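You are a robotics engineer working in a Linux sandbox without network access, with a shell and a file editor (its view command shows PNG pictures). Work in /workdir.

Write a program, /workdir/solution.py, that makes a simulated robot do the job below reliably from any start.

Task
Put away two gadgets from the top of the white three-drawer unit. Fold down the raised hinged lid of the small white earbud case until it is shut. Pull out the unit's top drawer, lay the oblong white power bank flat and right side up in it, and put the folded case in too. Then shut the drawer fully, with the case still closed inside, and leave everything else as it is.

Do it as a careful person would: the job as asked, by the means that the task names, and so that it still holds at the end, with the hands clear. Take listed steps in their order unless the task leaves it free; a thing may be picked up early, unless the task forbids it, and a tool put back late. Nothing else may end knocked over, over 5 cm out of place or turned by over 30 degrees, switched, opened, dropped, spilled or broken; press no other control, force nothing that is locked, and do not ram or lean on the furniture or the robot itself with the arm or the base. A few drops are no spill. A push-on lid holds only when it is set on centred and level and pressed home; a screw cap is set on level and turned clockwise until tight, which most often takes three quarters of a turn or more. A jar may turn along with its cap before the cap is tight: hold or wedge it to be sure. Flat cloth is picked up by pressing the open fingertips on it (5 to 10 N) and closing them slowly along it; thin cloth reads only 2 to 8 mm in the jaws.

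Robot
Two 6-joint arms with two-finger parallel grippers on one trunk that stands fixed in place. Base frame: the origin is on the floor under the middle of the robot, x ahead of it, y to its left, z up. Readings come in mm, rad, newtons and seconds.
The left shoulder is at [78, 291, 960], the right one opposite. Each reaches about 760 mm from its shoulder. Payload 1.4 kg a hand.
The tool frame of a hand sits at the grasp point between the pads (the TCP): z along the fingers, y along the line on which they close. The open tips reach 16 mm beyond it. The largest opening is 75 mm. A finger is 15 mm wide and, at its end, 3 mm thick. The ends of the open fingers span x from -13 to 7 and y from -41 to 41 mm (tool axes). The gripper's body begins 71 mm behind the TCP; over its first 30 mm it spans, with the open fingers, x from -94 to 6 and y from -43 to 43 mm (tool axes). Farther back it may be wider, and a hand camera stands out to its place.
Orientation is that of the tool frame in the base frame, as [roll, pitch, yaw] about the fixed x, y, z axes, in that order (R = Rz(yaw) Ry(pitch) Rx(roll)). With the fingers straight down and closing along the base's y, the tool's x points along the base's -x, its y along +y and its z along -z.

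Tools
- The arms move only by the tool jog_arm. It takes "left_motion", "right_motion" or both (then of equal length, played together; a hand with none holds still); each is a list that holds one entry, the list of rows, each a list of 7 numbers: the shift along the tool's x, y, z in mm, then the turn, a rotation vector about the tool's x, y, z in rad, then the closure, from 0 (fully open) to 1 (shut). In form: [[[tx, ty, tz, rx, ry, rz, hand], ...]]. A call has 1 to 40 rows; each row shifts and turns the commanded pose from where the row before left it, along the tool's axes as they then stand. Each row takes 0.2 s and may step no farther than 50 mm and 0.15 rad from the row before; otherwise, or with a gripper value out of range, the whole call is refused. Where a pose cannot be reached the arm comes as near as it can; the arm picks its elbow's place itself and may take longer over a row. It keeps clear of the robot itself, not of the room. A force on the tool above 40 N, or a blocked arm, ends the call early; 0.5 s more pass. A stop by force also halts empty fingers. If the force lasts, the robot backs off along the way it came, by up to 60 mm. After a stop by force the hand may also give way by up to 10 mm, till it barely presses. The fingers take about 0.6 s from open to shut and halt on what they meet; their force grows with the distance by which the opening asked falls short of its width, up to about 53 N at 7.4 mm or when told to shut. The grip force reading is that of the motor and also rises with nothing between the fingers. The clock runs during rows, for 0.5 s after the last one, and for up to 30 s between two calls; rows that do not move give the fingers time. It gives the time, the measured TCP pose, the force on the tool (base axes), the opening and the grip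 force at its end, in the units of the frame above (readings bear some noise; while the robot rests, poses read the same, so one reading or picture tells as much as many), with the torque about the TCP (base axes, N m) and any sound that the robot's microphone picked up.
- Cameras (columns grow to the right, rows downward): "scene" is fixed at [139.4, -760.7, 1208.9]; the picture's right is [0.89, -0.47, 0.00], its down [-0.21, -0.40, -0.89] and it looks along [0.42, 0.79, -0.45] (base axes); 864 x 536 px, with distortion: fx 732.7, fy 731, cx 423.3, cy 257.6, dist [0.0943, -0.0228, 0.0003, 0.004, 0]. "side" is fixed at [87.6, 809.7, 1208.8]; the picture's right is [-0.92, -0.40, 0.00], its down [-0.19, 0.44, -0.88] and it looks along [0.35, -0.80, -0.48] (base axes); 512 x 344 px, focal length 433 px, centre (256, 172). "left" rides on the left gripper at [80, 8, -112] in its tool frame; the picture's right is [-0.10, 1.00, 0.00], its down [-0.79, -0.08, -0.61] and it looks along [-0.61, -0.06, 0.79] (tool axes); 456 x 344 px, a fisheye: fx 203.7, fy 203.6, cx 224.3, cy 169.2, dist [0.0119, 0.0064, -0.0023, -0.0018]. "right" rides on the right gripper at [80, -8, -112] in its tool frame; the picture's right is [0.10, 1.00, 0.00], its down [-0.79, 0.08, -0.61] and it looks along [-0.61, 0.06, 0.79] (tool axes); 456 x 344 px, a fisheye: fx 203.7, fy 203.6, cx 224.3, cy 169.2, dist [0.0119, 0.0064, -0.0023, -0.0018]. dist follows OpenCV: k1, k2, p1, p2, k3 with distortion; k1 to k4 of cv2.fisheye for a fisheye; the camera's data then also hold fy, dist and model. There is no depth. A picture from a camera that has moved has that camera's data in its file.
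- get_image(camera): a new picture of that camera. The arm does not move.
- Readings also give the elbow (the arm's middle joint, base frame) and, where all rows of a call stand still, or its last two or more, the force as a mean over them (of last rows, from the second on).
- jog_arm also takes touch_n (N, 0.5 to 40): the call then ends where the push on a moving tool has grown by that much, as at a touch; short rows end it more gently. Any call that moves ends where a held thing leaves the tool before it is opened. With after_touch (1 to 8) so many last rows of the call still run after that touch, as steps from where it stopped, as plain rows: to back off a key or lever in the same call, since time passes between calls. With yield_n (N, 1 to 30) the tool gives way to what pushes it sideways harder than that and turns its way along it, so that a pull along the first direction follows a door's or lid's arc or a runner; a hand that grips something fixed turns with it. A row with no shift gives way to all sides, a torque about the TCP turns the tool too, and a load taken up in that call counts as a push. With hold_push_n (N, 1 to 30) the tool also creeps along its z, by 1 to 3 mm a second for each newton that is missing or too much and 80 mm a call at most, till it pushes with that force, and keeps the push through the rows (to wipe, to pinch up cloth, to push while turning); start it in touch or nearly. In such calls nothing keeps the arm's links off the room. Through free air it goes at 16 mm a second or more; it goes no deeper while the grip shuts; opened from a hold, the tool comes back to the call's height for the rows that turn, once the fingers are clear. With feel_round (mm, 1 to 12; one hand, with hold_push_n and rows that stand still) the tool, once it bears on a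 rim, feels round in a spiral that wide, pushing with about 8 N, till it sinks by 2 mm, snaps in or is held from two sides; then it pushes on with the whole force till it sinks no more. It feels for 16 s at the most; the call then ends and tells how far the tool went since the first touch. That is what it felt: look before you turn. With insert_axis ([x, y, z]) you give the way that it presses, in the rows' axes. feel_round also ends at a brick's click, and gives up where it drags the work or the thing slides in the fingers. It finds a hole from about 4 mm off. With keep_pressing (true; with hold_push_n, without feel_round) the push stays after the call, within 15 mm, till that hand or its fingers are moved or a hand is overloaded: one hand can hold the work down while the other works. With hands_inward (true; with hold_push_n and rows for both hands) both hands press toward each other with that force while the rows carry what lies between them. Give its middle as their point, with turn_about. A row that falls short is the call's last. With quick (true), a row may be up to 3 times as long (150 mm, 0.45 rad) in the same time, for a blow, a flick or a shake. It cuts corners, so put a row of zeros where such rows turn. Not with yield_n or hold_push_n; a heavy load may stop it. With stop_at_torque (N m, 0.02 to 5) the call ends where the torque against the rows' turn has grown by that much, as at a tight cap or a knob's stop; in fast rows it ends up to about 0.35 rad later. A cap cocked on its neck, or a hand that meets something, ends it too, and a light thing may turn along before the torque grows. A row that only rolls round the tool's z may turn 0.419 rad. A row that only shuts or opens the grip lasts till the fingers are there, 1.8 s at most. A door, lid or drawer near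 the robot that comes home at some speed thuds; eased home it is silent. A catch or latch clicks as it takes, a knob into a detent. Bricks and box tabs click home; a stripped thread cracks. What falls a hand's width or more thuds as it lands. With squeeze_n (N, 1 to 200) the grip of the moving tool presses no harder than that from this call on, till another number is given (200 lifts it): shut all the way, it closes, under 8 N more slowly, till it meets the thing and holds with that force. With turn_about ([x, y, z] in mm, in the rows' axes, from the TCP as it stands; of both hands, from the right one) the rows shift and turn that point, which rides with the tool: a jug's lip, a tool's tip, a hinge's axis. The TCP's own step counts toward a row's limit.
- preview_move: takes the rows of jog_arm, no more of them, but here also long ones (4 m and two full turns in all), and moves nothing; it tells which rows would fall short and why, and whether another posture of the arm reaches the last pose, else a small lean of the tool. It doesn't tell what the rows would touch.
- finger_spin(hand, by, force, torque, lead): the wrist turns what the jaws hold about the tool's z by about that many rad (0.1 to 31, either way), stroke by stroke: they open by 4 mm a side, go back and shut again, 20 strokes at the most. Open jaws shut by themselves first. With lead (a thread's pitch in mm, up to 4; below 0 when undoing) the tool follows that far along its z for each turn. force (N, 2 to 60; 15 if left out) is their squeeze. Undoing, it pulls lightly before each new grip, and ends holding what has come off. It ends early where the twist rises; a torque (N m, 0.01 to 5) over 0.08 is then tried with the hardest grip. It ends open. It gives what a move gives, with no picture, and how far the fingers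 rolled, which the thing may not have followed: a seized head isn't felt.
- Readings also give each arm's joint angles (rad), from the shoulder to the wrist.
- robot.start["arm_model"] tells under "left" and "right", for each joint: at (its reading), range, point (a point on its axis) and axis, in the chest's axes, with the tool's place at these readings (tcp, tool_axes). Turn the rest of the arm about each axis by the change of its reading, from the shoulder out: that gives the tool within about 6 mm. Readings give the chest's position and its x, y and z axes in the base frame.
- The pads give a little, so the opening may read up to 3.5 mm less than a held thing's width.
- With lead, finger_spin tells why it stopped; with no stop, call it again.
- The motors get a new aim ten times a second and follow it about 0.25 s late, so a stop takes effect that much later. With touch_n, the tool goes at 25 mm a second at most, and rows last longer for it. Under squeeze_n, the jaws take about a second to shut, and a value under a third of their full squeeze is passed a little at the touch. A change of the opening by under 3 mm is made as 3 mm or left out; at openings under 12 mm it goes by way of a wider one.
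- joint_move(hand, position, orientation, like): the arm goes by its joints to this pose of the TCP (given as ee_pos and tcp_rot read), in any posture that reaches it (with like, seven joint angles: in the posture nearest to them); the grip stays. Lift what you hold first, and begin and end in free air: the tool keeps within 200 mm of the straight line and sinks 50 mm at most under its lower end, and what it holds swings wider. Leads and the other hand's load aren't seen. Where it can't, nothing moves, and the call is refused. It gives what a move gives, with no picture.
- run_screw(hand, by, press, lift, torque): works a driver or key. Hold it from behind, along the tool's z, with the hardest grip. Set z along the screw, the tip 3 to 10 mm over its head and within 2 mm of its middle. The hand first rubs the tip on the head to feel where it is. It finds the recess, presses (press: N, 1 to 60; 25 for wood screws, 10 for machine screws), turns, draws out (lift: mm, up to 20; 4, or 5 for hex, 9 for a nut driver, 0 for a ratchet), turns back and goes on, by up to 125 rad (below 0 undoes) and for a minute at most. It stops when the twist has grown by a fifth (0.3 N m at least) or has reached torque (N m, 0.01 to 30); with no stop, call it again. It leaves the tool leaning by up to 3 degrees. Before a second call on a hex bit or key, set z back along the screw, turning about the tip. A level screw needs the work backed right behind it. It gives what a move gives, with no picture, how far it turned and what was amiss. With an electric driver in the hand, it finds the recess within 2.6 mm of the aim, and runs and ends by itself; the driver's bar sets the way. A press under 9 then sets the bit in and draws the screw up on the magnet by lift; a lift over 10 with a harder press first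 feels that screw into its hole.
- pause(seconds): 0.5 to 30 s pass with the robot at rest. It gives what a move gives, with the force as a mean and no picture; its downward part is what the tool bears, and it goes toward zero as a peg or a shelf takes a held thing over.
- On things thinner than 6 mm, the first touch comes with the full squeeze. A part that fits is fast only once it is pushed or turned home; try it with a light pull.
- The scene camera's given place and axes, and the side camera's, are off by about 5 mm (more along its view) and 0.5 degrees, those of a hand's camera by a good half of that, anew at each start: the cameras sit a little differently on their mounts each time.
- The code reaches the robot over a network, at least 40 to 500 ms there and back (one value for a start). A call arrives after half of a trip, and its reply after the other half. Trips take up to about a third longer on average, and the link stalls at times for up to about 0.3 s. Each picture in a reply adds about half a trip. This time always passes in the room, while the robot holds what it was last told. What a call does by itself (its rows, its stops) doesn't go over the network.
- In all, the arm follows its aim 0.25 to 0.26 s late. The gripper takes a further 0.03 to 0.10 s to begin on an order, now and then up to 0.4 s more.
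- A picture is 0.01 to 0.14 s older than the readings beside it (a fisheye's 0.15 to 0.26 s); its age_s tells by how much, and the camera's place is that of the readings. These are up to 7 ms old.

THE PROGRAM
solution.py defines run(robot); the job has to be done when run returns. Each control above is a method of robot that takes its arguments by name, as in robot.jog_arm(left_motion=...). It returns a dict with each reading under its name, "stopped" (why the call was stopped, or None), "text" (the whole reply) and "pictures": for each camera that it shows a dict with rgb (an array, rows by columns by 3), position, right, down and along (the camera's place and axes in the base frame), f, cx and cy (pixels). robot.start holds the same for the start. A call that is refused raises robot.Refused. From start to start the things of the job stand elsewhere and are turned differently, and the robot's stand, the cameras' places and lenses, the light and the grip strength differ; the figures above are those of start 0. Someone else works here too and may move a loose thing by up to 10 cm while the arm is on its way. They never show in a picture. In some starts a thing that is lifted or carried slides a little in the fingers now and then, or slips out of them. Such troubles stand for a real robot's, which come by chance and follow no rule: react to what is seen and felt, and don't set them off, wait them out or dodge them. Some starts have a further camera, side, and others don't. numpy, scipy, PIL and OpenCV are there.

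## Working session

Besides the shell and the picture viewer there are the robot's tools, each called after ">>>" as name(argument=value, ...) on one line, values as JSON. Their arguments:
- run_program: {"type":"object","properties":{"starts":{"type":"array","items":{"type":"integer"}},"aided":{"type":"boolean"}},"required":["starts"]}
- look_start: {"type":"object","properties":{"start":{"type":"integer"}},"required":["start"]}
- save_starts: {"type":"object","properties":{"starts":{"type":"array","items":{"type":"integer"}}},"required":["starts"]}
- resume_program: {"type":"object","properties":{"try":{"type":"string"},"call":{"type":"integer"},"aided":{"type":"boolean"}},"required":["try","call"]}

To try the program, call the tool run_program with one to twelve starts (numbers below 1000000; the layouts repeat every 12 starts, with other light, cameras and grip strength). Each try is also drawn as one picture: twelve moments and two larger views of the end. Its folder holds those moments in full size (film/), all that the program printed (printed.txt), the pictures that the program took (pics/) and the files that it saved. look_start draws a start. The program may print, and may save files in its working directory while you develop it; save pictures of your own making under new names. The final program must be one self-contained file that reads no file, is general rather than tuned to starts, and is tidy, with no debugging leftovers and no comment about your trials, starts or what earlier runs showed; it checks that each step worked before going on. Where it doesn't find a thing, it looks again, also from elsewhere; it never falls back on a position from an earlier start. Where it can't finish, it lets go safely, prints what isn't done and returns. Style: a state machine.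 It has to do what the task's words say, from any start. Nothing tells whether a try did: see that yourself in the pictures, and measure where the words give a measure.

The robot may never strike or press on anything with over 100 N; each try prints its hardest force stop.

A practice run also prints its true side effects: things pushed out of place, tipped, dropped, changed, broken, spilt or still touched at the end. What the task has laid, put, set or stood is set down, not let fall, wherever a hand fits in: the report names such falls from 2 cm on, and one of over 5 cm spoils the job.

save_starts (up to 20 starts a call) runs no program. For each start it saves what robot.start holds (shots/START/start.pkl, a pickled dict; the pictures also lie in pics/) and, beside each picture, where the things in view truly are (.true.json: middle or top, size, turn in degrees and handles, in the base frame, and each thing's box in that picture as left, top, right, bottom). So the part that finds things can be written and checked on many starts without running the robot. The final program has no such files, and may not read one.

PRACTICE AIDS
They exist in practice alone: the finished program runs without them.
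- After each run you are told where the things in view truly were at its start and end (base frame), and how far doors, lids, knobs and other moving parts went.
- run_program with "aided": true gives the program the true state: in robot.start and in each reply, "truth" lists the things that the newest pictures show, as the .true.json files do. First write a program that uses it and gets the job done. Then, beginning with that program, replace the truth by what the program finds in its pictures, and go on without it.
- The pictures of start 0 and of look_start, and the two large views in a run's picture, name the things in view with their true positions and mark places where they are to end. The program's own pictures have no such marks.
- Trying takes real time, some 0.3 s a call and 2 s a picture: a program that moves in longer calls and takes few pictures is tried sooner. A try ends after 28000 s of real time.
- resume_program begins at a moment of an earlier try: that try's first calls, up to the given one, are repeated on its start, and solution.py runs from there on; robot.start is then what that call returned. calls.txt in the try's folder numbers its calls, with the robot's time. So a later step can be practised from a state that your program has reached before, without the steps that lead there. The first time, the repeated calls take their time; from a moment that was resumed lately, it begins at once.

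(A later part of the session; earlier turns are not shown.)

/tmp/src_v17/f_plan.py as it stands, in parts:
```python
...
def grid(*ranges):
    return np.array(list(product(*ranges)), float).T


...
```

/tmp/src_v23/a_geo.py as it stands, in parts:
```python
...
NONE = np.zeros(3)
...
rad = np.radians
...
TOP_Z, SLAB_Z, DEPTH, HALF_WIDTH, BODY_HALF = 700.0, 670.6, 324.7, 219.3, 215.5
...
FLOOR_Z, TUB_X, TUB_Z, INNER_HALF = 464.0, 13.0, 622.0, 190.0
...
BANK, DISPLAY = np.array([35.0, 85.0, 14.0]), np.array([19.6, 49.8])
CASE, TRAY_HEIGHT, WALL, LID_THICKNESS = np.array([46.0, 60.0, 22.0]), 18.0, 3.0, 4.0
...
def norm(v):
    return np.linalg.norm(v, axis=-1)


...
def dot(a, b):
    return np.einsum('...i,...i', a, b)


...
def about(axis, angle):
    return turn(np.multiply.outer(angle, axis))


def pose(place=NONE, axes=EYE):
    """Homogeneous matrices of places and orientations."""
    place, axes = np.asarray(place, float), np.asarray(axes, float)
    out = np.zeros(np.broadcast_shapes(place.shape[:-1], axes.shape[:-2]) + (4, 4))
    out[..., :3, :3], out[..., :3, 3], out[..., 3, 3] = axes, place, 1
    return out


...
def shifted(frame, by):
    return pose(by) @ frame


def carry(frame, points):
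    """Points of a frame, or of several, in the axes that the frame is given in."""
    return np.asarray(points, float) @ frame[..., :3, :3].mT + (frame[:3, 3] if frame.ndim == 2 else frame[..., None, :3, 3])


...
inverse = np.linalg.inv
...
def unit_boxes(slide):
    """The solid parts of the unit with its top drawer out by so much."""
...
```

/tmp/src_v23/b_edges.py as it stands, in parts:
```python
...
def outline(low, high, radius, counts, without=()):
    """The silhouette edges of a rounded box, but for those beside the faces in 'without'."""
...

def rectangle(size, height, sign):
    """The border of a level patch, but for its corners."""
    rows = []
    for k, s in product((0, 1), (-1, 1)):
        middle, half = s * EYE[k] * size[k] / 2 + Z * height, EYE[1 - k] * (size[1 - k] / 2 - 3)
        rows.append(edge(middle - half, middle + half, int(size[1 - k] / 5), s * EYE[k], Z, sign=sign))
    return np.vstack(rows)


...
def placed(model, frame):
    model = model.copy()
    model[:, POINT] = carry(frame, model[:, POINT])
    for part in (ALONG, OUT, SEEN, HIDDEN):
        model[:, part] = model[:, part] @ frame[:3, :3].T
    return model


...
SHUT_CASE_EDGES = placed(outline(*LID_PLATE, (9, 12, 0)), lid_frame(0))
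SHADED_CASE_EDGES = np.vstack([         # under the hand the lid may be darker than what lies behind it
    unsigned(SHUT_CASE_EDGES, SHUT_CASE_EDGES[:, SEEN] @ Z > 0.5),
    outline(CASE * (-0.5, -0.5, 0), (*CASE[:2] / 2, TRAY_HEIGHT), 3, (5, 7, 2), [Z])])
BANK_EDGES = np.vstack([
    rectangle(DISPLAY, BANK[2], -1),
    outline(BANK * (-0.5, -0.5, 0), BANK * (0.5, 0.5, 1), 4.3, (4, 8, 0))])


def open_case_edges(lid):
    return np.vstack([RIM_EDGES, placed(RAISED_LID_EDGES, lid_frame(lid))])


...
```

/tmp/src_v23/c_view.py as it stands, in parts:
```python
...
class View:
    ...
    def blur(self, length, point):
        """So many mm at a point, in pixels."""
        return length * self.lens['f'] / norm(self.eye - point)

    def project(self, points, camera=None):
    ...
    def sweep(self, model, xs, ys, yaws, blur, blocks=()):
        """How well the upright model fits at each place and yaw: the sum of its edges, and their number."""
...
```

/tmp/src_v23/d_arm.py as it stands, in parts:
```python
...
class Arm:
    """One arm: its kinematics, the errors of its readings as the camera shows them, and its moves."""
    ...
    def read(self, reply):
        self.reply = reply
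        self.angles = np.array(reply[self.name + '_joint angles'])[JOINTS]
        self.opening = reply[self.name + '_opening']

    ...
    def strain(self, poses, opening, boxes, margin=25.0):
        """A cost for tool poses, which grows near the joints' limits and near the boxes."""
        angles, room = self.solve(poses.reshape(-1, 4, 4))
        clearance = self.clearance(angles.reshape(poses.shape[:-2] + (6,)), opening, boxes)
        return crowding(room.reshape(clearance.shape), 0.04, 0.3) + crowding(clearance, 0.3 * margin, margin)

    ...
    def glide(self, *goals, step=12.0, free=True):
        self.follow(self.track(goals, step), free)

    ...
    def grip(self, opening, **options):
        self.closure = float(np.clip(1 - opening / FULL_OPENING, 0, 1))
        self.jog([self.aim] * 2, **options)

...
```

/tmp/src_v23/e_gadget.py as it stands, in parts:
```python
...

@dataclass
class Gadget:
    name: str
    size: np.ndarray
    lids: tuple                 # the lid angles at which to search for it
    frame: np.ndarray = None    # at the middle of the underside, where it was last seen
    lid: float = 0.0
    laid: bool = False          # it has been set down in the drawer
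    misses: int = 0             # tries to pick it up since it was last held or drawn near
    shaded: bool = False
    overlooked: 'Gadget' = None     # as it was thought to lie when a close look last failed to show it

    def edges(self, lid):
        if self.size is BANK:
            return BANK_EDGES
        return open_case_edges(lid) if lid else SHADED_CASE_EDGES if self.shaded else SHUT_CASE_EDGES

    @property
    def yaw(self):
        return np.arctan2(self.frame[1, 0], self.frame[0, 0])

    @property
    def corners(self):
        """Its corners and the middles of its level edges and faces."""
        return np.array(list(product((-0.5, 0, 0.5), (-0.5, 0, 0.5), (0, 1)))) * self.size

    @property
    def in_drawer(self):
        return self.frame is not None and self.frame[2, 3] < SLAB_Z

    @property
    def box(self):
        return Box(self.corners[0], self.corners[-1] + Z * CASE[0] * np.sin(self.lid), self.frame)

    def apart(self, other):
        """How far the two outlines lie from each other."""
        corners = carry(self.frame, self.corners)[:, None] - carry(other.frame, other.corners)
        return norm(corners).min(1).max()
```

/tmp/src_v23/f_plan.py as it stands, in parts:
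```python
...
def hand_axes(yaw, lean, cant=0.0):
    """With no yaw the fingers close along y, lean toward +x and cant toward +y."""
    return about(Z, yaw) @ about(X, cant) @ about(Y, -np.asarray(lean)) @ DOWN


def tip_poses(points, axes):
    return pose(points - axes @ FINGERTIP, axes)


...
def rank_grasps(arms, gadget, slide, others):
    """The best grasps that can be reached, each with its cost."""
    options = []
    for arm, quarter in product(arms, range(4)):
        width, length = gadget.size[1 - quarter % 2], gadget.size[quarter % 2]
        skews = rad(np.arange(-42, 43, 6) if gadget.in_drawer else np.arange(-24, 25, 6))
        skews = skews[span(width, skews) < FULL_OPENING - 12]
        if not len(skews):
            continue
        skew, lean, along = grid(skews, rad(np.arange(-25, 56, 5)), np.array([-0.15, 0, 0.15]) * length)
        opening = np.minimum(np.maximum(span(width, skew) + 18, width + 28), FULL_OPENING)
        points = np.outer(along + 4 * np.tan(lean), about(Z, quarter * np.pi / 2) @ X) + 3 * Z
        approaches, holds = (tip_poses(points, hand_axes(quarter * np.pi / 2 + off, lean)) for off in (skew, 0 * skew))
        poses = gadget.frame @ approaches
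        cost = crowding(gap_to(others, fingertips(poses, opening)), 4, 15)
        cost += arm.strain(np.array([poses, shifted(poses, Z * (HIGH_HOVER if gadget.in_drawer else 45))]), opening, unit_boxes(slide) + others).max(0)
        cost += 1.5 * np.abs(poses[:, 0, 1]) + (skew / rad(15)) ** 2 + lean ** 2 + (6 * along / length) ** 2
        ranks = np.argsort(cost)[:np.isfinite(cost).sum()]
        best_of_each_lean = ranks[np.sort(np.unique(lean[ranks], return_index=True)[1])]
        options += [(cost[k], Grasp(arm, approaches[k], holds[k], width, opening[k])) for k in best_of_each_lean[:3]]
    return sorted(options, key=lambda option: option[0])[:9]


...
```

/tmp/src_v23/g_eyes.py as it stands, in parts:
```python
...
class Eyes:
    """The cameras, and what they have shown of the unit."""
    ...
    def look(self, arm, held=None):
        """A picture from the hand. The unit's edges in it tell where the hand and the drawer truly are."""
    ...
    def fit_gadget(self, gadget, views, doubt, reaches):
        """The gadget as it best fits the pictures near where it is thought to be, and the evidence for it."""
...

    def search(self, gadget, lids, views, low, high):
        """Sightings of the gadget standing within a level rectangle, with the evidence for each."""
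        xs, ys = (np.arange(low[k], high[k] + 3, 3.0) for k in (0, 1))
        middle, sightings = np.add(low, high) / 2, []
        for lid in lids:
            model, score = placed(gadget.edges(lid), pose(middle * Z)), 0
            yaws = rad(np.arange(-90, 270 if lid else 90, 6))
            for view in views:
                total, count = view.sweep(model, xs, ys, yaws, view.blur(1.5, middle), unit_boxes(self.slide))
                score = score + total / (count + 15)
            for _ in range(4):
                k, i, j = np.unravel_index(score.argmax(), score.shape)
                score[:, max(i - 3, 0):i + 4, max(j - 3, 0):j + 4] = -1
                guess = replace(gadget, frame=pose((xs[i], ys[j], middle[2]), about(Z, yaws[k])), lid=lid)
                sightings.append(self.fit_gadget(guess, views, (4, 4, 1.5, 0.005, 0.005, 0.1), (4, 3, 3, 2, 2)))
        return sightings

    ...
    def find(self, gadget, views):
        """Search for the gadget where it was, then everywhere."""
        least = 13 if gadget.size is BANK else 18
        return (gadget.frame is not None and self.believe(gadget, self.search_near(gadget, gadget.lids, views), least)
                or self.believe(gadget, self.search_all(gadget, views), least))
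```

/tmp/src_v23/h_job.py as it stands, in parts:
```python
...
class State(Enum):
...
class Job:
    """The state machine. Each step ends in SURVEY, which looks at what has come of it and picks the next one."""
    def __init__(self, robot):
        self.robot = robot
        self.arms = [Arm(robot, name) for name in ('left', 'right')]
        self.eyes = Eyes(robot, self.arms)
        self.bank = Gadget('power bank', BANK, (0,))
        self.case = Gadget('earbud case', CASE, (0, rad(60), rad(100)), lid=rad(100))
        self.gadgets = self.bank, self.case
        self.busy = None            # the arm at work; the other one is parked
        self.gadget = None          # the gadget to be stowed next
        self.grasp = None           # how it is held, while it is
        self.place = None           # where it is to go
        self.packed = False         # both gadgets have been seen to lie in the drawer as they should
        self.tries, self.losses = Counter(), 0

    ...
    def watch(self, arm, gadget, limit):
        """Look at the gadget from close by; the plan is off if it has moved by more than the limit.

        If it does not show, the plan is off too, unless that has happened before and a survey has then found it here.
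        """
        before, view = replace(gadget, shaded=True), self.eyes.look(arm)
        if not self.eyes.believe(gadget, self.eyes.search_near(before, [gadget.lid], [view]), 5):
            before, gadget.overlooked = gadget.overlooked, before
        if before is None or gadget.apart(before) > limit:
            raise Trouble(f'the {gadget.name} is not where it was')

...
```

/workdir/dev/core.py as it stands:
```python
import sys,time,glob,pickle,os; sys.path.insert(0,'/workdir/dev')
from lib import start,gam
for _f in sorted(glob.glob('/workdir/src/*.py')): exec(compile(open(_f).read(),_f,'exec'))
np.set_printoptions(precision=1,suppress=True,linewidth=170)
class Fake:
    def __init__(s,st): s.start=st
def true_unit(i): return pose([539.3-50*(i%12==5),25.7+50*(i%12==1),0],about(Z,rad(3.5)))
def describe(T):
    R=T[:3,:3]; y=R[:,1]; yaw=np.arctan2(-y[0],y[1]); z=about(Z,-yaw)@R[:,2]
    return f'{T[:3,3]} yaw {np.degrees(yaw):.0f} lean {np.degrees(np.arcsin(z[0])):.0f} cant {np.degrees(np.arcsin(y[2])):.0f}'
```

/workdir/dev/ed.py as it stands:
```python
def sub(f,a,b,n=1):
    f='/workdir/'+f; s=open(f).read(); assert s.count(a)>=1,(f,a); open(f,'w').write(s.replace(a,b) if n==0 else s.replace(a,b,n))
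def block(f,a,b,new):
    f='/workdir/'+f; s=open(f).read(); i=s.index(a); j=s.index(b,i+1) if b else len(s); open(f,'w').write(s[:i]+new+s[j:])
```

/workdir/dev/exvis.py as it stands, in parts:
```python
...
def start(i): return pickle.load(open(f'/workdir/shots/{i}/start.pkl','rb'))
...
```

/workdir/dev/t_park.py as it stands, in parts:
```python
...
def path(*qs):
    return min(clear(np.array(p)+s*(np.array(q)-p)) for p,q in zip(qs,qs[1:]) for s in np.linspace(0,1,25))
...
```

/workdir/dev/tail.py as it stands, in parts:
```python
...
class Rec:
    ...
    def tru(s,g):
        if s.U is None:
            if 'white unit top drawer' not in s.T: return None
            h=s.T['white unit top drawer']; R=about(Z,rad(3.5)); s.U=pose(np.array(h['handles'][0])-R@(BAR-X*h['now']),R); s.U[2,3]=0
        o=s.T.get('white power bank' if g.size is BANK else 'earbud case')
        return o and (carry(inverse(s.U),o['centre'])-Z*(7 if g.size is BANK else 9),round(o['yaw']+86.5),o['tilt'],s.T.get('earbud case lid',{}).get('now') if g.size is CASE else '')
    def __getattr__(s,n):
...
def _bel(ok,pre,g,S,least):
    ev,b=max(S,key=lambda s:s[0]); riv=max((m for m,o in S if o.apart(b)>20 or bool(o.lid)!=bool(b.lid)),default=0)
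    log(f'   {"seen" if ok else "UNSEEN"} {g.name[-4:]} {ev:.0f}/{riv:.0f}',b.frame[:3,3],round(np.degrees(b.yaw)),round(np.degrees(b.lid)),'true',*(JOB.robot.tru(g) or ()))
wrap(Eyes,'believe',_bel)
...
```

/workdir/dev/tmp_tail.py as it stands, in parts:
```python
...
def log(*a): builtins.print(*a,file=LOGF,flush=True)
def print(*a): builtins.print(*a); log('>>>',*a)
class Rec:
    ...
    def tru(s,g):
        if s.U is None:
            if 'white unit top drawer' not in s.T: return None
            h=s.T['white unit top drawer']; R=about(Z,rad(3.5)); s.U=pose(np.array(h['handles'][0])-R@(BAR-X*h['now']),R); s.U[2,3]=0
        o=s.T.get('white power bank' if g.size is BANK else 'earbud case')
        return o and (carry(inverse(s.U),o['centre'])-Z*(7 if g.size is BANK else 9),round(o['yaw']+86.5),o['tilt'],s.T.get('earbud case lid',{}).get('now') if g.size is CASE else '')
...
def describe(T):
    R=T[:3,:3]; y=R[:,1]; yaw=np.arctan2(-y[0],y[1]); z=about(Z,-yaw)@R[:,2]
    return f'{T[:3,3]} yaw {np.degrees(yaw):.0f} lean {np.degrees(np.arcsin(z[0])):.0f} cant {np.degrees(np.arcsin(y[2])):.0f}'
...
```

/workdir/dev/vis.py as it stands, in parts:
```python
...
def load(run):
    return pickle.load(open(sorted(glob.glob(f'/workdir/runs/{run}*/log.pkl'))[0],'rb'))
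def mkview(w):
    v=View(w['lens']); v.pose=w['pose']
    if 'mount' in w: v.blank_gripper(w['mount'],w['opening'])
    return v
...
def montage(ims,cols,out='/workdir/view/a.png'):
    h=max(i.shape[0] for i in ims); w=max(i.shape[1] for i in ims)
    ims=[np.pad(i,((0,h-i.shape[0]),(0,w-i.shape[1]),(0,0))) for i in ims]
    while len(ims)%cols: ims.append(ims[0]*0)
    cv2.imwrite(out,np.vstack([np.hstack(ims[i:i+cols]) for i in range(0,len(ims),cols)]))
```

```bash
cd /workdir; cat > dev/t_tumb.py <<'E'
exec(open('/workdir/dev/vis.py').read())
ims=[]
for run,name,first in (('024_start11','white power bank',71),('024_start16','white power bank',78),('024_start14','earbud case',146)):
    D=load(run); ws=[w for w in D['views'] if w['call']>first][:3]
    for w in ws:
        v=mkview(w); o=w['truth'][name]; c=carry(inverse(D['U']),o['centre']); print(run,w['call'],w['cam'],c,o['yaw'],o['tilt'])
        p=v.project(c[None])[0].astype(int); im=np.pad(gam(np.ascontiguousarray(v.lens['rgb'][...,::-1])),((60,60),(60,60),(0,0)))
        ims.append(cv2.resize(im[p[1]:p[1]+120,p[0]:p[0]+120],None,fx=3,fy=3,interpolation=cv2.INTER_CUBIC))
montage(ims,3)
E
python3 dev/t_tumb.py
```

```text
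024_start11 77 left [-120.9   23.5  471. ] -132.0 180
024_start11 79 scene [-120.9   23.5  471. ] -132.0 180
024_start11 79 side [-120.9   23.5  471. ] -132.0 180
024_start16 85 left [-92.3 -32.4 471. ] -89.0 180
024_start16 87 scene [-92.3 -32.4 471. ] -89.0 180
024_start16 87 side [-92.3 -32.4 471. ] -89.0 180
024_start14 152 right [-44.3 -66.3 494. ] -44.0 90
024_start14 154 scene [-44.3 -66.3 494. ] -44.0 90
024_start14 154 side [-44.3 -66.3 494. ] -44.0 90
```

View /workdir/view/a.png

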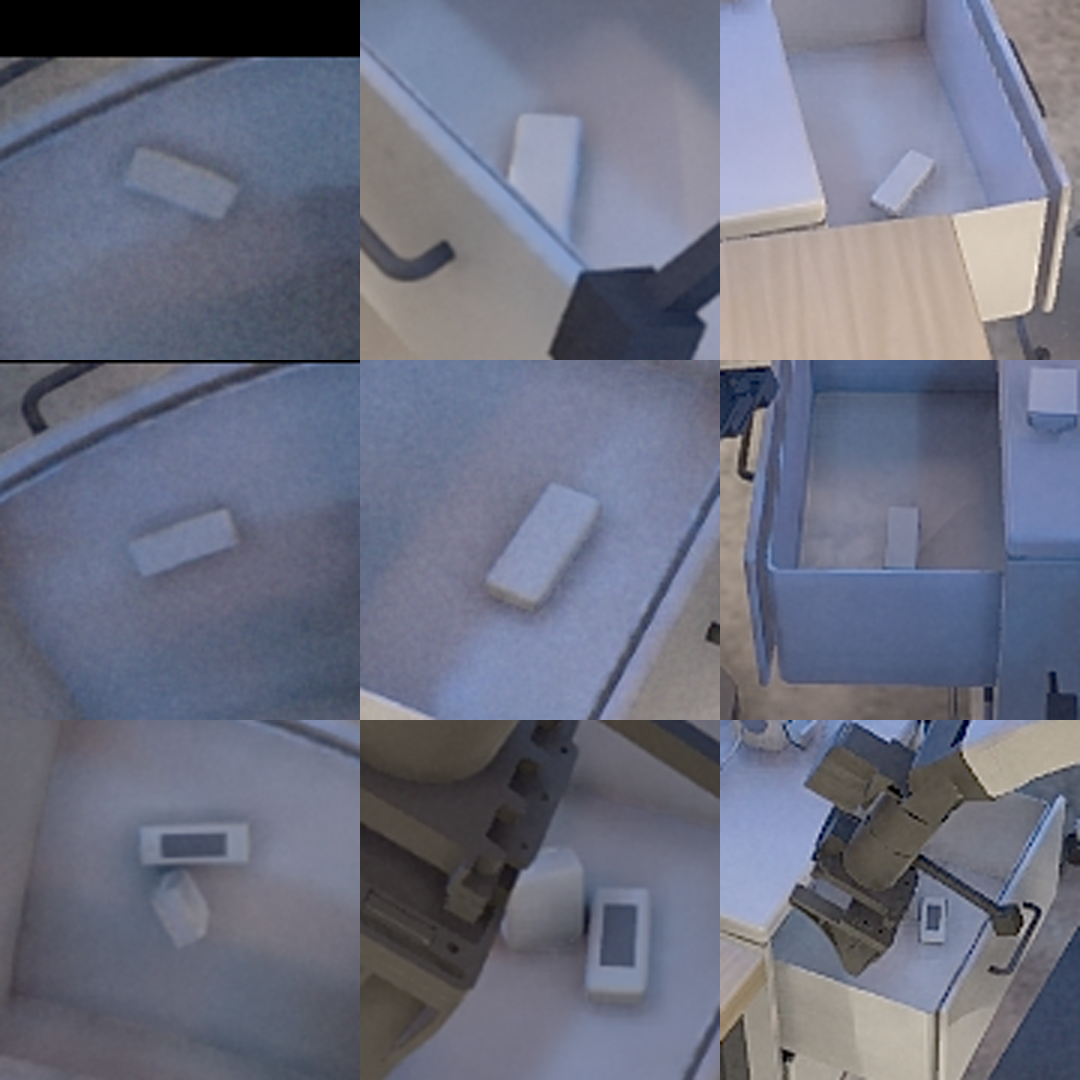

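```bash
cd /workdir; rm -rf /tmp/src_v24; cp -r src /tmp/src_v24; cat dev/ed.py; cat > dev/t_turn.py <<'E'
exec(open('/workdir/dev/core.py').read())
for i in (0,1,5):
    st=start(i); arms=[Arm(Fake(st),n) for n in ('left','right')]
    for a in arms: a.base=inverse(true_unit(i))
    a=arms[0]
    for x in (-70,0,40,75):
        out=[]
        for y in (0,60,120):
            leans=np.arange(-40,61,5)
            P=tip_poses(np.array([x,y,TOP_Z+6.]),hand_axes(0*leans,rad(leans)))
            c=a.strain(P,60,unit_boxes(210),10); ok=leans[np.isfinite(c)]; good=leans[c<1]
            out.append(f'y{y}: {ok.min() if len(ok) else None}..{ok.max() if len(ok) else None} (good {good.min() if len(good) else None}..{good.max() if len(good) else None})')
        print(i,'x',x,*out)
E
python3 dev/t_turn.py
```

```text
def sub(f,a,b,n=1):
    f='/workdir/'+f; s=open(f).read(); assert s.count(a)>=1,(f,a); open(f,'w').write(s.replace(a,b) if n==0 else s.replace(a,b,n))
def block(f,a,b,new):
    f='/workdir/'+f; s=open(f).read(); i=s.index(a); j=s.index(b,i+1) if b else len(s); open(f,'w').write(s[:i]+new+s[j:])
0 x -70 y0: 5..60 (good 5..60) y60: -5..60 (good 0..60) y120: -10..60 (good -10..60)
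0 x 0 y0: 20..60 (good 20..60) y60: 10..60 (good 15..60) y120: 5..60 (good 10..60)
0 x 40 y0: 30..60 (good 30..60) y60: 20..60 (good 25..60) y120: 15..60 (good 15..60)
0 x 75 y0: 35..60 (good 40..60) y60: 30..60 (good 30..60) y120: 25..60 (good 25..60)
1 x -70 y0: 0..60 (good 0..60) y60: -10..60 (good -5..60) y120: -15..60 (good -10..60)
1 x 0 y0: 15..60 (good 15..60) y60: 10..60 (good 10..60) y120: 5..60 (good 5..60)
1 x 40 y0: 25..60 (good 25..60) y60: 15..60 (good 20..60) y120: 10..60 (good 15..60)
1 x 75 y0: 30..60 (good 30..60) y60: 25..60 (good 25..60) y120: 20..60 (good 20..60)
5 x -70 y0: -5..60 (good -5..60) y60: -15..60 (good -15..60) y120: -20..60 (good -20..60)
5 x 0 y0: 10..60 (good 10..60) y60: 0..60 (good 5..60) y120: -5..60 (good -5..60)
5 x 40 y0: 20..60 (good 20..60) y60: 10..60 (good 10..60) y120: 5..60 (good 5..60)
5 x 75 y0: 25..60 (good 25..60) y60: 15..60 (good 20..60) y120: 10..60 (good 15..60)
```

```bash
cd /workdir; cat > /tmp/e1.py <<'E'
import sys; sys.path.insert(0,'/workdir/dev')
from ed import *
sub('src/b_edges.py','''BANK_EDGES = np.vstack([
    rectangle(DISPLAY, BANK[2], -1),
    outline(BANK * (-0.5, -0.5, 0), BANK * (0.5, 0.5, 1), 4.3, (4, 8, 0))])
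''','''BANK_EDGES = np.vstack([rectangle(DISPLAY, BANK[2], -1), block_edges(BANK, 10)])
''')
sub('src/b_edges.py','''def rectangle(size, height, sign):''','''def block_edges(size, spacing):
    return outline(size * (-0.5, -0.5, 0), size * (0.5, 0.5, 1), 4.3, np.round((size - 2) / spacing).astype(int) * (size > 15))


def rectangle(size, height, sign):''')
block('src/e_gadget.py','@dataclass','    @property\n    def yaw','''@dataclass
class Gadget:
    name: str
    flat_size: np.ndarray
    frame: np.ndarray = None    # at the middle of the underside, where it was last seen
    lid: float = 0.0
    on_edge: int = 0            # 1 or 2 if it stands on one of its narrow sides
    face_down: bool = False
    tumbled: bool = False       # it has fallen, so it may lie in any way
    laid: bool = False          # it has been set down in the drawer
    misses: int = 0             # tries to pick it up since it was last held or drawn near
    shaded: bool = False
    overlooked: 'Gadget' = None     # as it was thought to lie when a close look last failed to show it

    @property
    def is_bank(self):
        return self.flat_size is BANK

    @property
    def size(self):
        return np.roll(self.flat_size, self.on_edge)

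    def postures(self):
        """The gadget in each of the ways that it may lie."""
        flat = replace(self, lid=0.0, on_edge=0, face_down=False)
        ways = [flat] if self.is_bank else [replace(flat, lid=lid) for lid in rad((0, 60, 100))]
        if self.tumbled:
            ways += [replace(flat, on_edge=k) for k in (1, 2)] + [replace(flat, face_down=True)] * self.is_bank
        return ways

    def edges(self, lid):
        if self.on_edge or self.face_down:
            return block_edges(self.size, 5)
        if self.is_bank:
            return BANK_EDGES
        return open_case_edges(lid) if lid else SHADED_CASE_EDGES if self.shaded else SHUT_CASE_EDGES

''')
sub('src/e_gadget.py','''        return norm(corners).min(1).max()
''','''        return norm(corners).min(1).max()

    def unlike(self, other):
        return self.apart(other) > 20 or bool(self.lid) != bool(other.lid) or self.on_edge != other.on_edge
''')
block('src/g_eyes.py','    def search(self',None,'''    def search(self, postures, views, low, high):
        """Sightings of a gadget in any of its postures within a level rectangle, with the evidence for each."""
        xs, ys = (np.arange(low[k], high[k] + 3, 3.0) for k in (0, 1))
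        middle, sightings = np.add(low, high) / 2, []
        for posture in postures:
            model, score = placed(posture.edges(posture.lid), pose(middle * Z)), 0
            yaws = rad(np.arange(-90, 270 if posture.lid else 90, 6))
            for view in views:
                total, count = view.sweep(model, xs, ys, yaws, view.blur(1.5, middle), unit_boxes(self.slide))
                score = score + total / (count + 15)
            for _ in range(4):
                k, i, j = np.unravel_index(score.argmax(), score.shape)
                score[:, max(i - 3, 0):i + 4, max(j - 3, 0):j + 4] = -1
                guess = replace(posture, frame=pose((xs[i], ys[j], middle[2]), about(Z, yaws[k])))
                sightings.append(self.fit_gadget(guess, views, (4, 4, 1.5, 0.005, 0.005, 0.1), (4, 3, 3, 2, 2)))
        return sightings

    def search_near(self, postures, views):
        middle = np.r_[postures[0].frame[:2, 3], FLOOR_Z if postures[0].in_drawer else TOP_Z]
        return self.search(postures, views, middle - 30 * (X + Y), middle + 30 * (X + Y))

    def search_all(self, postures, views):
        sightings = self.search(postures, views, (0, -HALF_WIDTH, TOP_Z), (DEPTH - 40, HALF_WIDTH, TOP_Z))
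        if self.slide > 60:
            sightings += self.search(postures, views, (TUB_X - self.slide, -INNER_HALF, FLOOR_Z), (80, INNER_HALF, FLOOR_Z))
        return sightings

    @staticmethod
    def believe(gadget, sightings, least):
        """Take over the best sighting, if there is enough evidence for it and little for anything else."""
        evidence, best = max(sightings, key=lambda sighting: sighting[0])
        rival = max((more for more, other in sightings if other.unlike(best)), default=0)
        if evidence < max(least, 1.4 * rival):
            return False
        if gadget.frame is not None and not best.lid and dot(best.frame[:3, 0], gadget.frame[:3, 0]) < 0:
            best.frame = best.frame @ pose(NONE, about(Z, np.pi))
        gadget.frame, gadget.lid, gadget.on_edge, gadget.face_down = best.frame, best.lid, best.on_edge, best.face_down
        return True

    def find(self, gadget, views):
        """Search for the gadget where it was, then everywhere."""
        least, postures = 13 if gadget.is_bank and not gadget.tumbled else 18, gadget.postures()
        return (gadget.frame is not None and self.believe(gadget, self.search_near(postures, views), least)
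                or self.believe(gadget, self.search_all(postures, views), least))
''')
sub('src/h_job.py',"Gadget('power bank', BANK, (0,))","Gadget('power bank', BANK)")
sub('src/h_job.py',"Gadget('earbud case', CASE, (0, rad(60), rad(100)), lid=rad(100))","Gadget('earbud case', CASE, lid=rad(100))")
sub('src/h_job.py',"self.eyes.search_near(before, [gadget.lid], [view])","self.eyes.search_near([before], [view])")
sub('dev/tail.py',"g.size is BANK","g.is_bank",0)
sub('dev/tail.py',"g.size is CASE","not g.is_bank",0)
sub('dev/tail.py',"o.apart(b)>20 or bool(o.lid)!=bool(b.lid)","o.unlike(b)")
sub('dev/tail.py',"round(np.degrees(b.lid)),'true'","round(np.degrees(b.lid)),*([f'edge{b.on_edge}']*(b.on_edge>0)+['down']*b.face_down),'true'")
E
python3 /tmp/e1.py
cat > dev/t_post.py <<'E'
exec(open('/workdir/dev/vis.py').read())
def tag(g): return 'down' if g.face_down else f'edge{g.on_edge}' if g.on_edge else 'open' if g.lid else 'flat'
def surveys(D):
    V=D['views']
    for i,w in enumerate(V):
        if 'mount' in w and i+1<len(V) and 'mount' not in V[i+1]:
            ws=[w]
            for u in V[i+1:]:
                if 'mount' in u: break
                ws.append(u)
            yield ws
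def one(job):
    run,ws,name=job; U=ws[0]['U']
    e=Eyes(None,[]); e.slide=ws[0]['slide']; g=Gadget(name,BANK if 'bank' in name else CASE,tumbled=True)
    t=time.time(); S=e.search_all(g.postures(),[mkview(w) for w in ws]); t=time.time()-t
    o=ws[-1]['truth'].get(name); c=carry(inverse(U),o['centre']) if o and U is not None else None
    best={}
    for ev,s in sorted(S,key=lambda s:-s[0]): best.setdefault(tag(s),(ev,s))
    ev,b=max(S,key=lambda s:s[0]); riv=max((m for m,o in S if o.unlike(b)),default=0)
    return f'{run} #{ws[0]["call"]} n{len(ws)} {name[-4:]} true {c} tilt {o and o["tilt"]} => {tag(b)} {ev:.0f}/{riv:.0f} {b.frame[:3,3]} | '+' '.join(f'{k}:{v[0]:.0f}{"" if norm(v[1].frame[:3,3]-b.frame[:3,3])<30 else "*"}' for k,v in best.items())+f' {t:.0f}s'
if __name__=='__main__':
    from multiprocessing import Pool
    jobs=[]
    for a in sys.argv[1:]:
        run,first,n,names=(a.split(':')+['bc'])[:4]; D=load(run)
        for ws in [ws for ws in surveys(D) if ws[0]['call']>=int(first)][:int(n)]:
            ws[0]['U']=D['U']; jobs+=[(run,ws,nm) for nm in ('white power bank','earbud case') if nm.split()[-1][0] in names]
    for r in Pool(int(os.environ.get('P',4))).imap(one,jobs): print(r)
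E
nproc; OMP_NUM_THREADS=1 python3 dev/t_post.py 024_start11:72:3 024_start16:78:2:b 024_start15:80:3:b 024_start14:146:3 024_start9:80:3 025_start61:105:1
```

```text
2
024_start11 #77 n3 bank true [-120.9   23.5  471. ] tilt 180 => down 53/10 [-122.    22.9  463.8] | down:53 edge2:10* edge1:9* flat:4* 29s
024_start11 #77 n3 case true [ 46.7 -69.9 709. ] tilt 0 => flat 32/13 [ 46.  -71.4 700.2] | flat:32 edge2:13* open:11* edge1:8* 45s
024_start11 #82 n3 bank true [-120.9   23.5  471. ] tilt 180 => down 29/10 [-122.9   23.1  464.1] | down:29 edge2:10* flat:4* edge1:4* 29s
024_start11 #82 n3 case true [ 46.7 -69.9 709. ] tilt 0 => flat 41/13 [ 46.7 -70.9 699.8] | flat:41 edge2:13* open:11* edge1:7* 51s
024_start11 #87 n3 bank true [-120.9   23.5  471. ] tilt 180 => down 47/13 [-122.1   22.7  463.7] | down:47 edge2:13* edge1:6* flat:4* 29s
024_start11 #87 n3 case true [ 46.7 -69.9 709. ] tilt 0 => flat 27/12 [ 46.3 -70.6 700.5] | flat:27 edge2:12* open:10* edge1:7* 46s
024_start16 #85 n3 bank true [-92.3 -32.4 471. ] tilt 180 => down 30/27 [-92.9 -30.5 463.7] | down:30 edge1:27* edge2:13* flat:4* 29s
024_start16 #90 n3 bank true [-92.3 -32.4 471. ] tilt 180 => edge1 24/20 [174.7 -93.9 699.3] | edge1:24 down:20* edge2:13* flat:7* 27s
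024_start15 #89 n3 bank true [-176.5 -164.5  506. ] tilt 90 => down 14/13 [ 22.9 -19.4 464.7] | down:14 edge2:13* edge1:11* flat:4* 30s
024_start15 #94 n3 bank true [-176.5 -164.5  506. ] tilt 90 => down 14/13 [ 21.7 -18.2 464.1] | down:14 edge1:13* edge2:13* flat:4* 25s
024_start15 #99 n3 bank true [-176.5 -164.5  506. ] tilt 90 => edge1 21/15 [-177.5 -164.   464. ] | edge1:21 down:15* edge2:12* flat:4* 25s
024_start14 #152 n3 bank true [-87.8 -74.7 471. ] tilt 0 => flat 51/20 [-88.4 -74.4 463.8] | flat:51 down:37 edge1:20* edge2:14* 28s
024_start14 #152 n3 case true [-44.3 -66.3 494. ] tilt 90 => edge1 16/12 [-41.7 -68.  464.6] | edge1:16 edge2:12* open:12* flat:9* 41s
024_start14 #157 n3 bank true [-87.8 -74.7 471. ] tilt 0 => flat 34/23 [-88.7 -74.3 464. ] | flat:34 down:33 edge1:23* edge2:12* 26s
024_start14 #157 n3 case true [-44.3 -66.3 494. ] tilt 90 => edge2 18/15 [-139.5  193.5  463.6] | edge2:18 open:15* flat:10* edge1:9 42s
024_start14 #162 n3 bank true [-87.8 -74.7 471. ] tilt 0 => flat 56/22 [-88.2 -73.8 464.2] | flat:56 down:47 edge1:22* edge2:5* 27s
024_start14 #162 n3 case true [-44.3 -66.3 494. ] tilt 90 => edge1 20/17 [-41.7 -68.2 465.4] | edge1:20 edge2:17* open:13* flat:12* 48s
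024_start9 #86 n3 bank true [-73.3 -33.5 471. ] tilt 0 => flat 45/17 [-74.3 -33.6 463.8] | flat:45 down:35 edge2:5* edge1:5* 27s
024_start9 #86 n3 case true [ 45.8 -67.8 709. ] tilt 0 => flat 36/9 [ 46.6 -69.6 699.8] | flat:36 open:9* edge2:6* edge1:2* 43s
024_start9 #112 n3 bank true [-65.4 -35.  471. ] tilt 0 => flat 41/15 [-66.  -34.9 463.8] | flat:41 down:36 edge2:10* edge1:4* 23s
024_start9 #112 n3 case true [ 45.8 -67.8 709. ] tilt 0 => flat 31/11 [ 46.5 -70.6 699.5] | flat:31 open:11* edge2:7* edge1:4* 46s
024_start9 #143 n3 bank true [-68.4 -35.8 471. ] tilt 0 => flat 55/13 [-68.4 -35.5 463.7] | flat:55 down:35 edge1:13* edge2:13 28s
024_start9 #143 n3 case true [ 54.2  19.8 473. ] tilt 0 => flat 31/15 [ 53.7  20.3 464.5] | flat:31 open:15* edge2:10* edge1:2* 37s
025_start61 #109 n3 bank true None tilt None => flat 58/15 [-90.6 -99.5 464.1] | flat:58 down:49 edge1:15* edge2:15* 26s
025_start61 #109 n3 case true None tilt None => flat 42/13 [-44.6 -35.3 463.7] | flat:42 edge1:13* edge2:10* open:6* 28s
```

```bash
cd /workdir; sed -n '92,197p' runs/024_start14/log.txt | grep "case" | grep -v "UNSEEN case 0/0" | cut -c1-60 | awk '{printf "%s; ", $0}' | sed 's/  */ /g'; echo; echo; python3 - <<'E'
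import glob,re,numpy as np
O=[];S=[];B=[]
for f in sorted(glob.glob('/workdir/runs/02[0-5]_*/log.txt')):
    st=None
    for l in open(f):
        if l[0].isupper(): st=l.split()[0]
        m=re.match(r'\s+seen (\w+) (\d+)/(\d+) \[(.*?)\] (-?\d+) (-?\d+)',l)
        if m and st=='SURVEY' and '024_start14' not in f: (B if m[1]=='bank' else O if int(m[6]) else S).append(int(m[2]))
for n,a in (('open',O),('shut',S),('bank',B)): print(n,len(a),np.percentile(a,[0,2,10,50,90]))
E
```

```text
 UNSEEN case 6/2 [ 47.2 -57.7 699.8] 6 59 true [-44.3 -66.; UNSEEN case 12/10 [-195. -54.7 464. ] 180 103 true [-4; UNSEEN case 5/5 [ 47.6 -56.6 699.3] 6 59 true [-44.3 -66.; UNSEEN case 12/10 [-194.9 -54.7 464. ] -180 103 true [-; UNSEEN case 4/0 [ 49. -48.9 699.6] 4 58 true [-44.3 -66.; UNSEEN case 10/10 [-196.9 -35.5 464.1] -180 102 true [-; UNSEEN case 1/0 [ 50.3 -64.3 700.3] 8 60 true [-44.3 -66.; UNSEEN case 15/13 [ 79.3 -187.3 464. ] 34 64 true [-44.; UNSEEN case 6/5 [152.5 -37.3 698.1] -82 99 true [-44.3 -6; UNSEEN case 8/6 [151.5 -38. 698.6] -82 97 true [-44.3 -6; UNSEEN case 17/9 [-197.8 -176.3 464. ] -168 96 true [-44; UNSEEN case 18/14 [-196.7 -61.2 463.8] -180 101 true [-; >>> SURVEY: the earbud case is nowhere to be seen; seen case 18/11 [-196.3 -178.5 463.8] -167 97 true [-44.; UNSEEN case 20/15 [-190.3 -210.5 463.7] -167 95 true [-4; UNSEEN case 16/16 [-196.5 -53.5 464.2] -180 102 true [-; UNSEEN case 20/15 [-190.4 -210. 463.6] -167 95 true [-4; UNSEEN case 13/11 [-198.4 -97. 464.5] 0 0 true [-44.3 ; seen case 26/15 [-193.7 -210.1 463.8] -168 92 true [-44.; seen case 26/15 [-190.3 -224.7 464. ] -167 92 true [-44.; >>> FOLD_LID: the earbud case is not where it was; UNSEEN case 20/15 [-184.4 -249.5 464. ] -167 92 true [-4; UNSEEN case 12/11 [ 1.4 -29.4 464.2] -106 65 true [-44.3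; seen case 20/13 [-184.4 -249.5 464. ] -167 92 true [-44.; >>> FOLD_LID: the earbud case is not where it was; UNSEEN case 20/19 [-183.9 -250.6 464. ] -165 93 true [-4; UNSEEN case 14/10 [-197.6 -61. 464.1] 179 102 true [-4; UNSEEN case 20/19 [-183.8 -250.6 464. ] -165 93 true [-4; UNSEEN case 13/10 [-197.8 -57.9 464. ] -180 103 true [-; UNSEEN case 22/18 [-186.1 -243.9 464. ] -167 92 true [-4; UNSEEN case 11/7 [-198.9 191.9 463.7] -90 0 true [-44.3; UNSEEN case 24/18 [-186.1 -243.5 464. ] -166 93 true [-4; UNSEEN case 12/6 [-198.8 192. 463.6] -90 0 true [-44.3; seen case 30/13 [-188.4 -234.5 464.1] -165 92 true [-44.; UNSEEN case 2/0 [-198.3 -214.1 463.8] 150 91 true [-44.3; UNSEEN case 17/12 [-184.1 -259.2 464. ] -167 94 true [-4; UNSEEN case 12/12 [-201.1 192. 463.7] -90 0 true [-46.; seen case 19/13 [-187.7 -247.3 463.9] -167 93 true [-46.; >>> Not done: folding the lid shut, laying the earbud case i; 

open 49 [19.  19.  22.8 30.  53.2]
shut 260 [18.  19.  29.  48.5 58. ]
bank 309 [14. 16. 21. 42. 61.]
```

```bash
cd /workdir; cat > /tmp/e2.py <<'E'
import sys; sys.path.insert(0,'/workdir/dev')
from ed import *
block('src/b_edges.py','def block_edges','def rectangle','')
block('src/b_edges.py','BANK_EDGES =','\n\ndef open_case_edges','''BANK_BODY = BANK * (-0.5, -0.5, 0), BANK * (0.5, 0.5, 1), 4.3
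BANK_EDGES = np.vstack([rectangle(DISPLAY, BANK[2], -1), outline(*BANK_BODY, (4, 8, 0))])
BANK_BACK_EDGES = outline(*BANK_BODY, (5, 11, 0))
''')
block('src/e_gadget.py','@dataclass','    @property\n    def yaw','''@dataclass
class Gadget:
    name: str
    size: np.ndarray
    frame: np.ndarray = None    # at the middle of the underside, where it was last seen
    lid: float = 0.0
    face_down: bool = False
    fallen: bool = False        # it has slipped out of the fingers since it was last set down
    laid: bool = False          # it has been set down in the drawer
    misses: int = 0             # tries to pick it up since it was last held or drawn near
    shaded: bool = False
    overlooked: 'Gadget' = None     # as it was thought to lie when a close look last failed to show it

    def postures(self):
        """The gadget in each of the ways that it may lie."""
        if self.size is BANK:
            return [replace(self, face_down=down) for down in {False, self.fallen}]
        return [replace(self, lid=lid) for lid in rad((0, 60, 100))]

    def edges(self, lid):
        if self.size is BANK:
            return BANK_BACK_EDGES if self.face_down else BANK_EDGES
        return open_case_edges(lid) if lid else SHADED_CASE_EDGES if self.shaded else SHUT_CASE_EDGES

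''')
sub('src/e_gadget.py'," or self.on_edge != other.on_edge","")
sub('src/g_eyes.py',"gadget.frame, gadget.lid, gadget.on_edge, gadget.face_down = best.frame, best.lid, best.on_edge, best.face_down","gadget.frame, gadget.lid, gadget.face_down = best.frame, best.lid, best.face_down")
sub('src/g_eyes.py',"13 if gadget.is_bank and not gadget.tumbled else 18","13 if gadget.size is BANK else 18")
sub('src/g_eyes.py',"""            sightings += self.search(postures, views, (TUB_X - self.slide, -INNER_HALF, FLOOR_Z), (80, INNER_HALF, FLOOR_Z))
""","""            margin = postures[0].size[0] / 2 - 2
            front, half = TUB_X - self.slide + margin, INNER_HALF - margin
            sightings += self.search(postures, views, (front, -half, FLOOR_Z), (80, half, FLOOR_Z))
""")
sub('dev/tail.py',"g.is_bank else 'earbud","g.size is BANK else 'earbud",0)
sub('dev/tail.py',"not g.is_bank","g.size is CASE",0)
sub('dev/tail.py',"g.is_bank","g.size is BANK",0)
sub('dev/tail.py',"[f'edge{b.on_edge}']*(b.on_edge>0)+","")
sub('dev/t_post.py',"f'edge{g.on_edge}' if g.on_edge else ","")
sub('dev/t_post.py',"tumbled=True","fallen=True")
sub('src/f_plan.py',"""        skew, lean, along = grid(skews, rad(np.arange(-25, 56, 5)), np.array([-0.15, 0, 0.15]) * length)
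""","""        alongs = np.array([-0.3] if gadget.face_down else [-0.15, 0, 0.15]) * length
        skew, lean, along = grid(skews, rad(np.arange(-25, 56, 5)), alongs)
""")
E
python3 /tmp/e2.py
cat > dev/inj_pivot.py <<'E'

def inject(job):
    job.bank.fallen=True; job.case.lid=0
    def lay(self):
        arm=self.grasp.arm
        def tell(tag):
            self.eyes.look(arm); o=self.robot.T['white power bank']; c=carry(inverse(self.robot.U),o['centre'])
            print(tag,'op',arm.opening,arm.reply[arm.name+'_gripper_force'],'centre in tool',carry(inverse(arm.pose),c),'tilt',o['tilt'],describe(arm.pose))
        tell('gripped')
        arm.glide(shifted(arm.pose,Z*25),step=8,free=False); tell('lifted')
        arm.glide(shifted(arm.pose,Z*60),step=8,free=False); tell('lifted')
        for n in (15,10,7,5,4,3,2,1):
            arm.grip(0,squeeze_n=n); tell(f'squeeze {n}')
        return State.END
    Job.lay=lay
E
cat dev/tail.py dev/inj_pivot.py > dev/tmp_tail.py; dev/build.sh tmp_tail; sed -n 70,80p runs/024_start11/calls.txt | cut -c1-120
```

```text
1576 solution.py
70 152.5 s jog_arm
71 153.5 s jog_arm
72 154.7 s jog_arm
73 156.4 s jog_arm
74 157.6 s jog_arm
75 161.6 s jog_arm
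76 162.7 s pause
77 162.8 s get_image
78 163.5 s get_image
79 163.7 s get_image
80 169.2 s jog_arm
```

>>> resume_program(try="024_start11", call=79, aided=true)

```text
start 11: the program ran to its end; ended at 299 s after 76 calls; force stops 0; side effects: power bank tipped; power bank is still touched; picture: runs/026_start11/film.png
truly, at the start (base frame, mm): earbud case lid middle [619.0, -40.0, 741.0], turned to 100.0 degrees (shut 0.0, open 100.0); white unit top drawer middle [625.0, 31.0, 531.0], slid to 12.0 (shut 0.0, open 240.0); white power bank middle [600.0, 80.0, 707.0], turned -90.0 degrees; white unit top drawer top [688.0, 35.0, 464.0], turned -87.0 degrees; earbud case middle [590.0, -40.0, 709.0], turned -90.0 degrees; microphone cable middle [362.0, -268.0, 1264.0]; microphone arm lower link middle [671.0, -211.0, 990.0], turned to -0.0 degrees (shut -10.0, open 25.0); microphone arm swivel middle [665.0, -209.0, 788.0], turned to 0.0 degrees (shut -50.0, open 35.0)
truly, at the end (base frame, mm): earbud case lid middle [590.0, -41.0, 721.0], turned to -0.0 degrees (shut 0.0, open 100.0); white unit top drawer middle [423.0, 19.0, 531.0], slid to 214.6 (shut 0.0, open 240.0); white power bank middle [416.0, 37.0, 548.0], turned -114.0 degrees; white unit top drawer top [486.0, 23.0, 464.0], turned -87.0 degrees; earbud case middle [590.0, -41.0, 709.0], turned -90.0 degrees; white unit middle drawer middle [637.0, 32.0, 323.0], slid to 0.0 (shut 0.0, open 240.0); headset cable middle [768.0, 83.0, 705.0]; microphone cable middle [362.0, -268.0, 1264.0]; microphone arm swivel middle [665.0, -209.0, 788.0], turned to 0.0 degrees (shut -50.0, open 35.0); microphone arm lower link middle [671.0, -211.0, 990.0], turned to -0.0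 degrees (shut -10.0, open 25.0); white gaming headset middle [735.0, -99.0, 783.0], turned -90.0 degrees; headphone plug middle [734.0, -426.0, 765.0], turned -88.0 degrees
truly, parts that move: earbud case lid turns from 0 (shut) to 100 (open) degrees: 100 at the start, -0 to 100 on the way, -0 at the end; white unit top drawer slides from 0 (shut) to 240 (open) mm: 12 at the start, 12 to 214.6 on the way, 214.6 at the end; microphone arm lower link turns from -10 (shut) to 25 (open) degrees: -0 at the start, -0 to -0 on the way, -0 at the end; microphone arm swivel turns from -50 (shut) to 35 (open) degrees: 0 at the start, 0 to 0 on the way, 0 at the end; audio interface dim key slides from 0 (shut) to 2 (open) mm: -0 at the start, -0 to -0 on the way, -0 at the end; audio interface low cut key slides from 0 (shut) to 2 (open) mm: -0 at the start, -0 to -0 on the way, -0 at the end; audio interface mute key slides from 0 (shut) to 2 (open) mm: -0 at the start, -0 to -0 on the way, -0 at the end; audio interface phantom key slides from 0 (shut) to 2 (open) mm: -0 at the start, -0 to -0 on the way, -0 at the end
PICK: the power bank is not where it was
gripped op 34.4 30.4 centre in tool [-20.8   9.2  14.3] tilt 180 [-111.6   40.3  481.5] yaw -118 lean 10 cant -0
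lifted op 34.4 30.5 centre in tool [-20.9   6.6  15.1] tilt 179 [-112.9   41.4  502.3] yaw -118 lean 10 cant -0
lifted op 34.4 30.7 centre in tool [-22.    6.8  15.6] tilt 179 [-115.3   42.7  558.7] yaw -119 lean 10 cant -1
squeeze 15 op 34.7 16.6 centre in tool [-22.7   6.8  15.4] tilt 179 [-116.1   43.3  558.4] yaw -119 lean 10 cant -1
squeeze 10 op 34.7 10.8 centre in tool [-22.7   7.   15.4] tilt 179 [-116.1   43.4  558.4] yaw -119 lean 10 cant -1
squeeze 7 op 34.7 10.6 centre in tool [-22.6   6.6  15.8] tilt 179 [-115.8   43.1  558.8] yaw -119 lean 10 cant -1
squeeze 5 op 34.9 5.3 centre in tool [-22.6   6.6  15.8] tilt 179 [-115.9   43.2  558.8] yaw -119 lean 10 cant -1
squeeze 4 op 34.9 6.3 centre in tool [-22.7   6.6  14.8] tilt 179 [-115.9   43.2  558.8] yaw -119 lean 10 cant -1
squeeze 3 op 34.9 5.9 centre in tool [-22.7   6.6  14.8] tilt 179 [-115.9   43.2  558.8] yaw -119 lean 10 cant -1
squeeze 2 op 34.9 5.8 centre in tool [-22.7   6.6  14.8] tilt 179 [-115.9   43.2  558.8] yaw -119 lean 10 cant -1
squeeze 1 op 34.9 4.7 centre in tool [-21.6   5.9  15.5] tilt 179 [-115.8   42.   559.6] yaw -119 lean 10 cant -1
```

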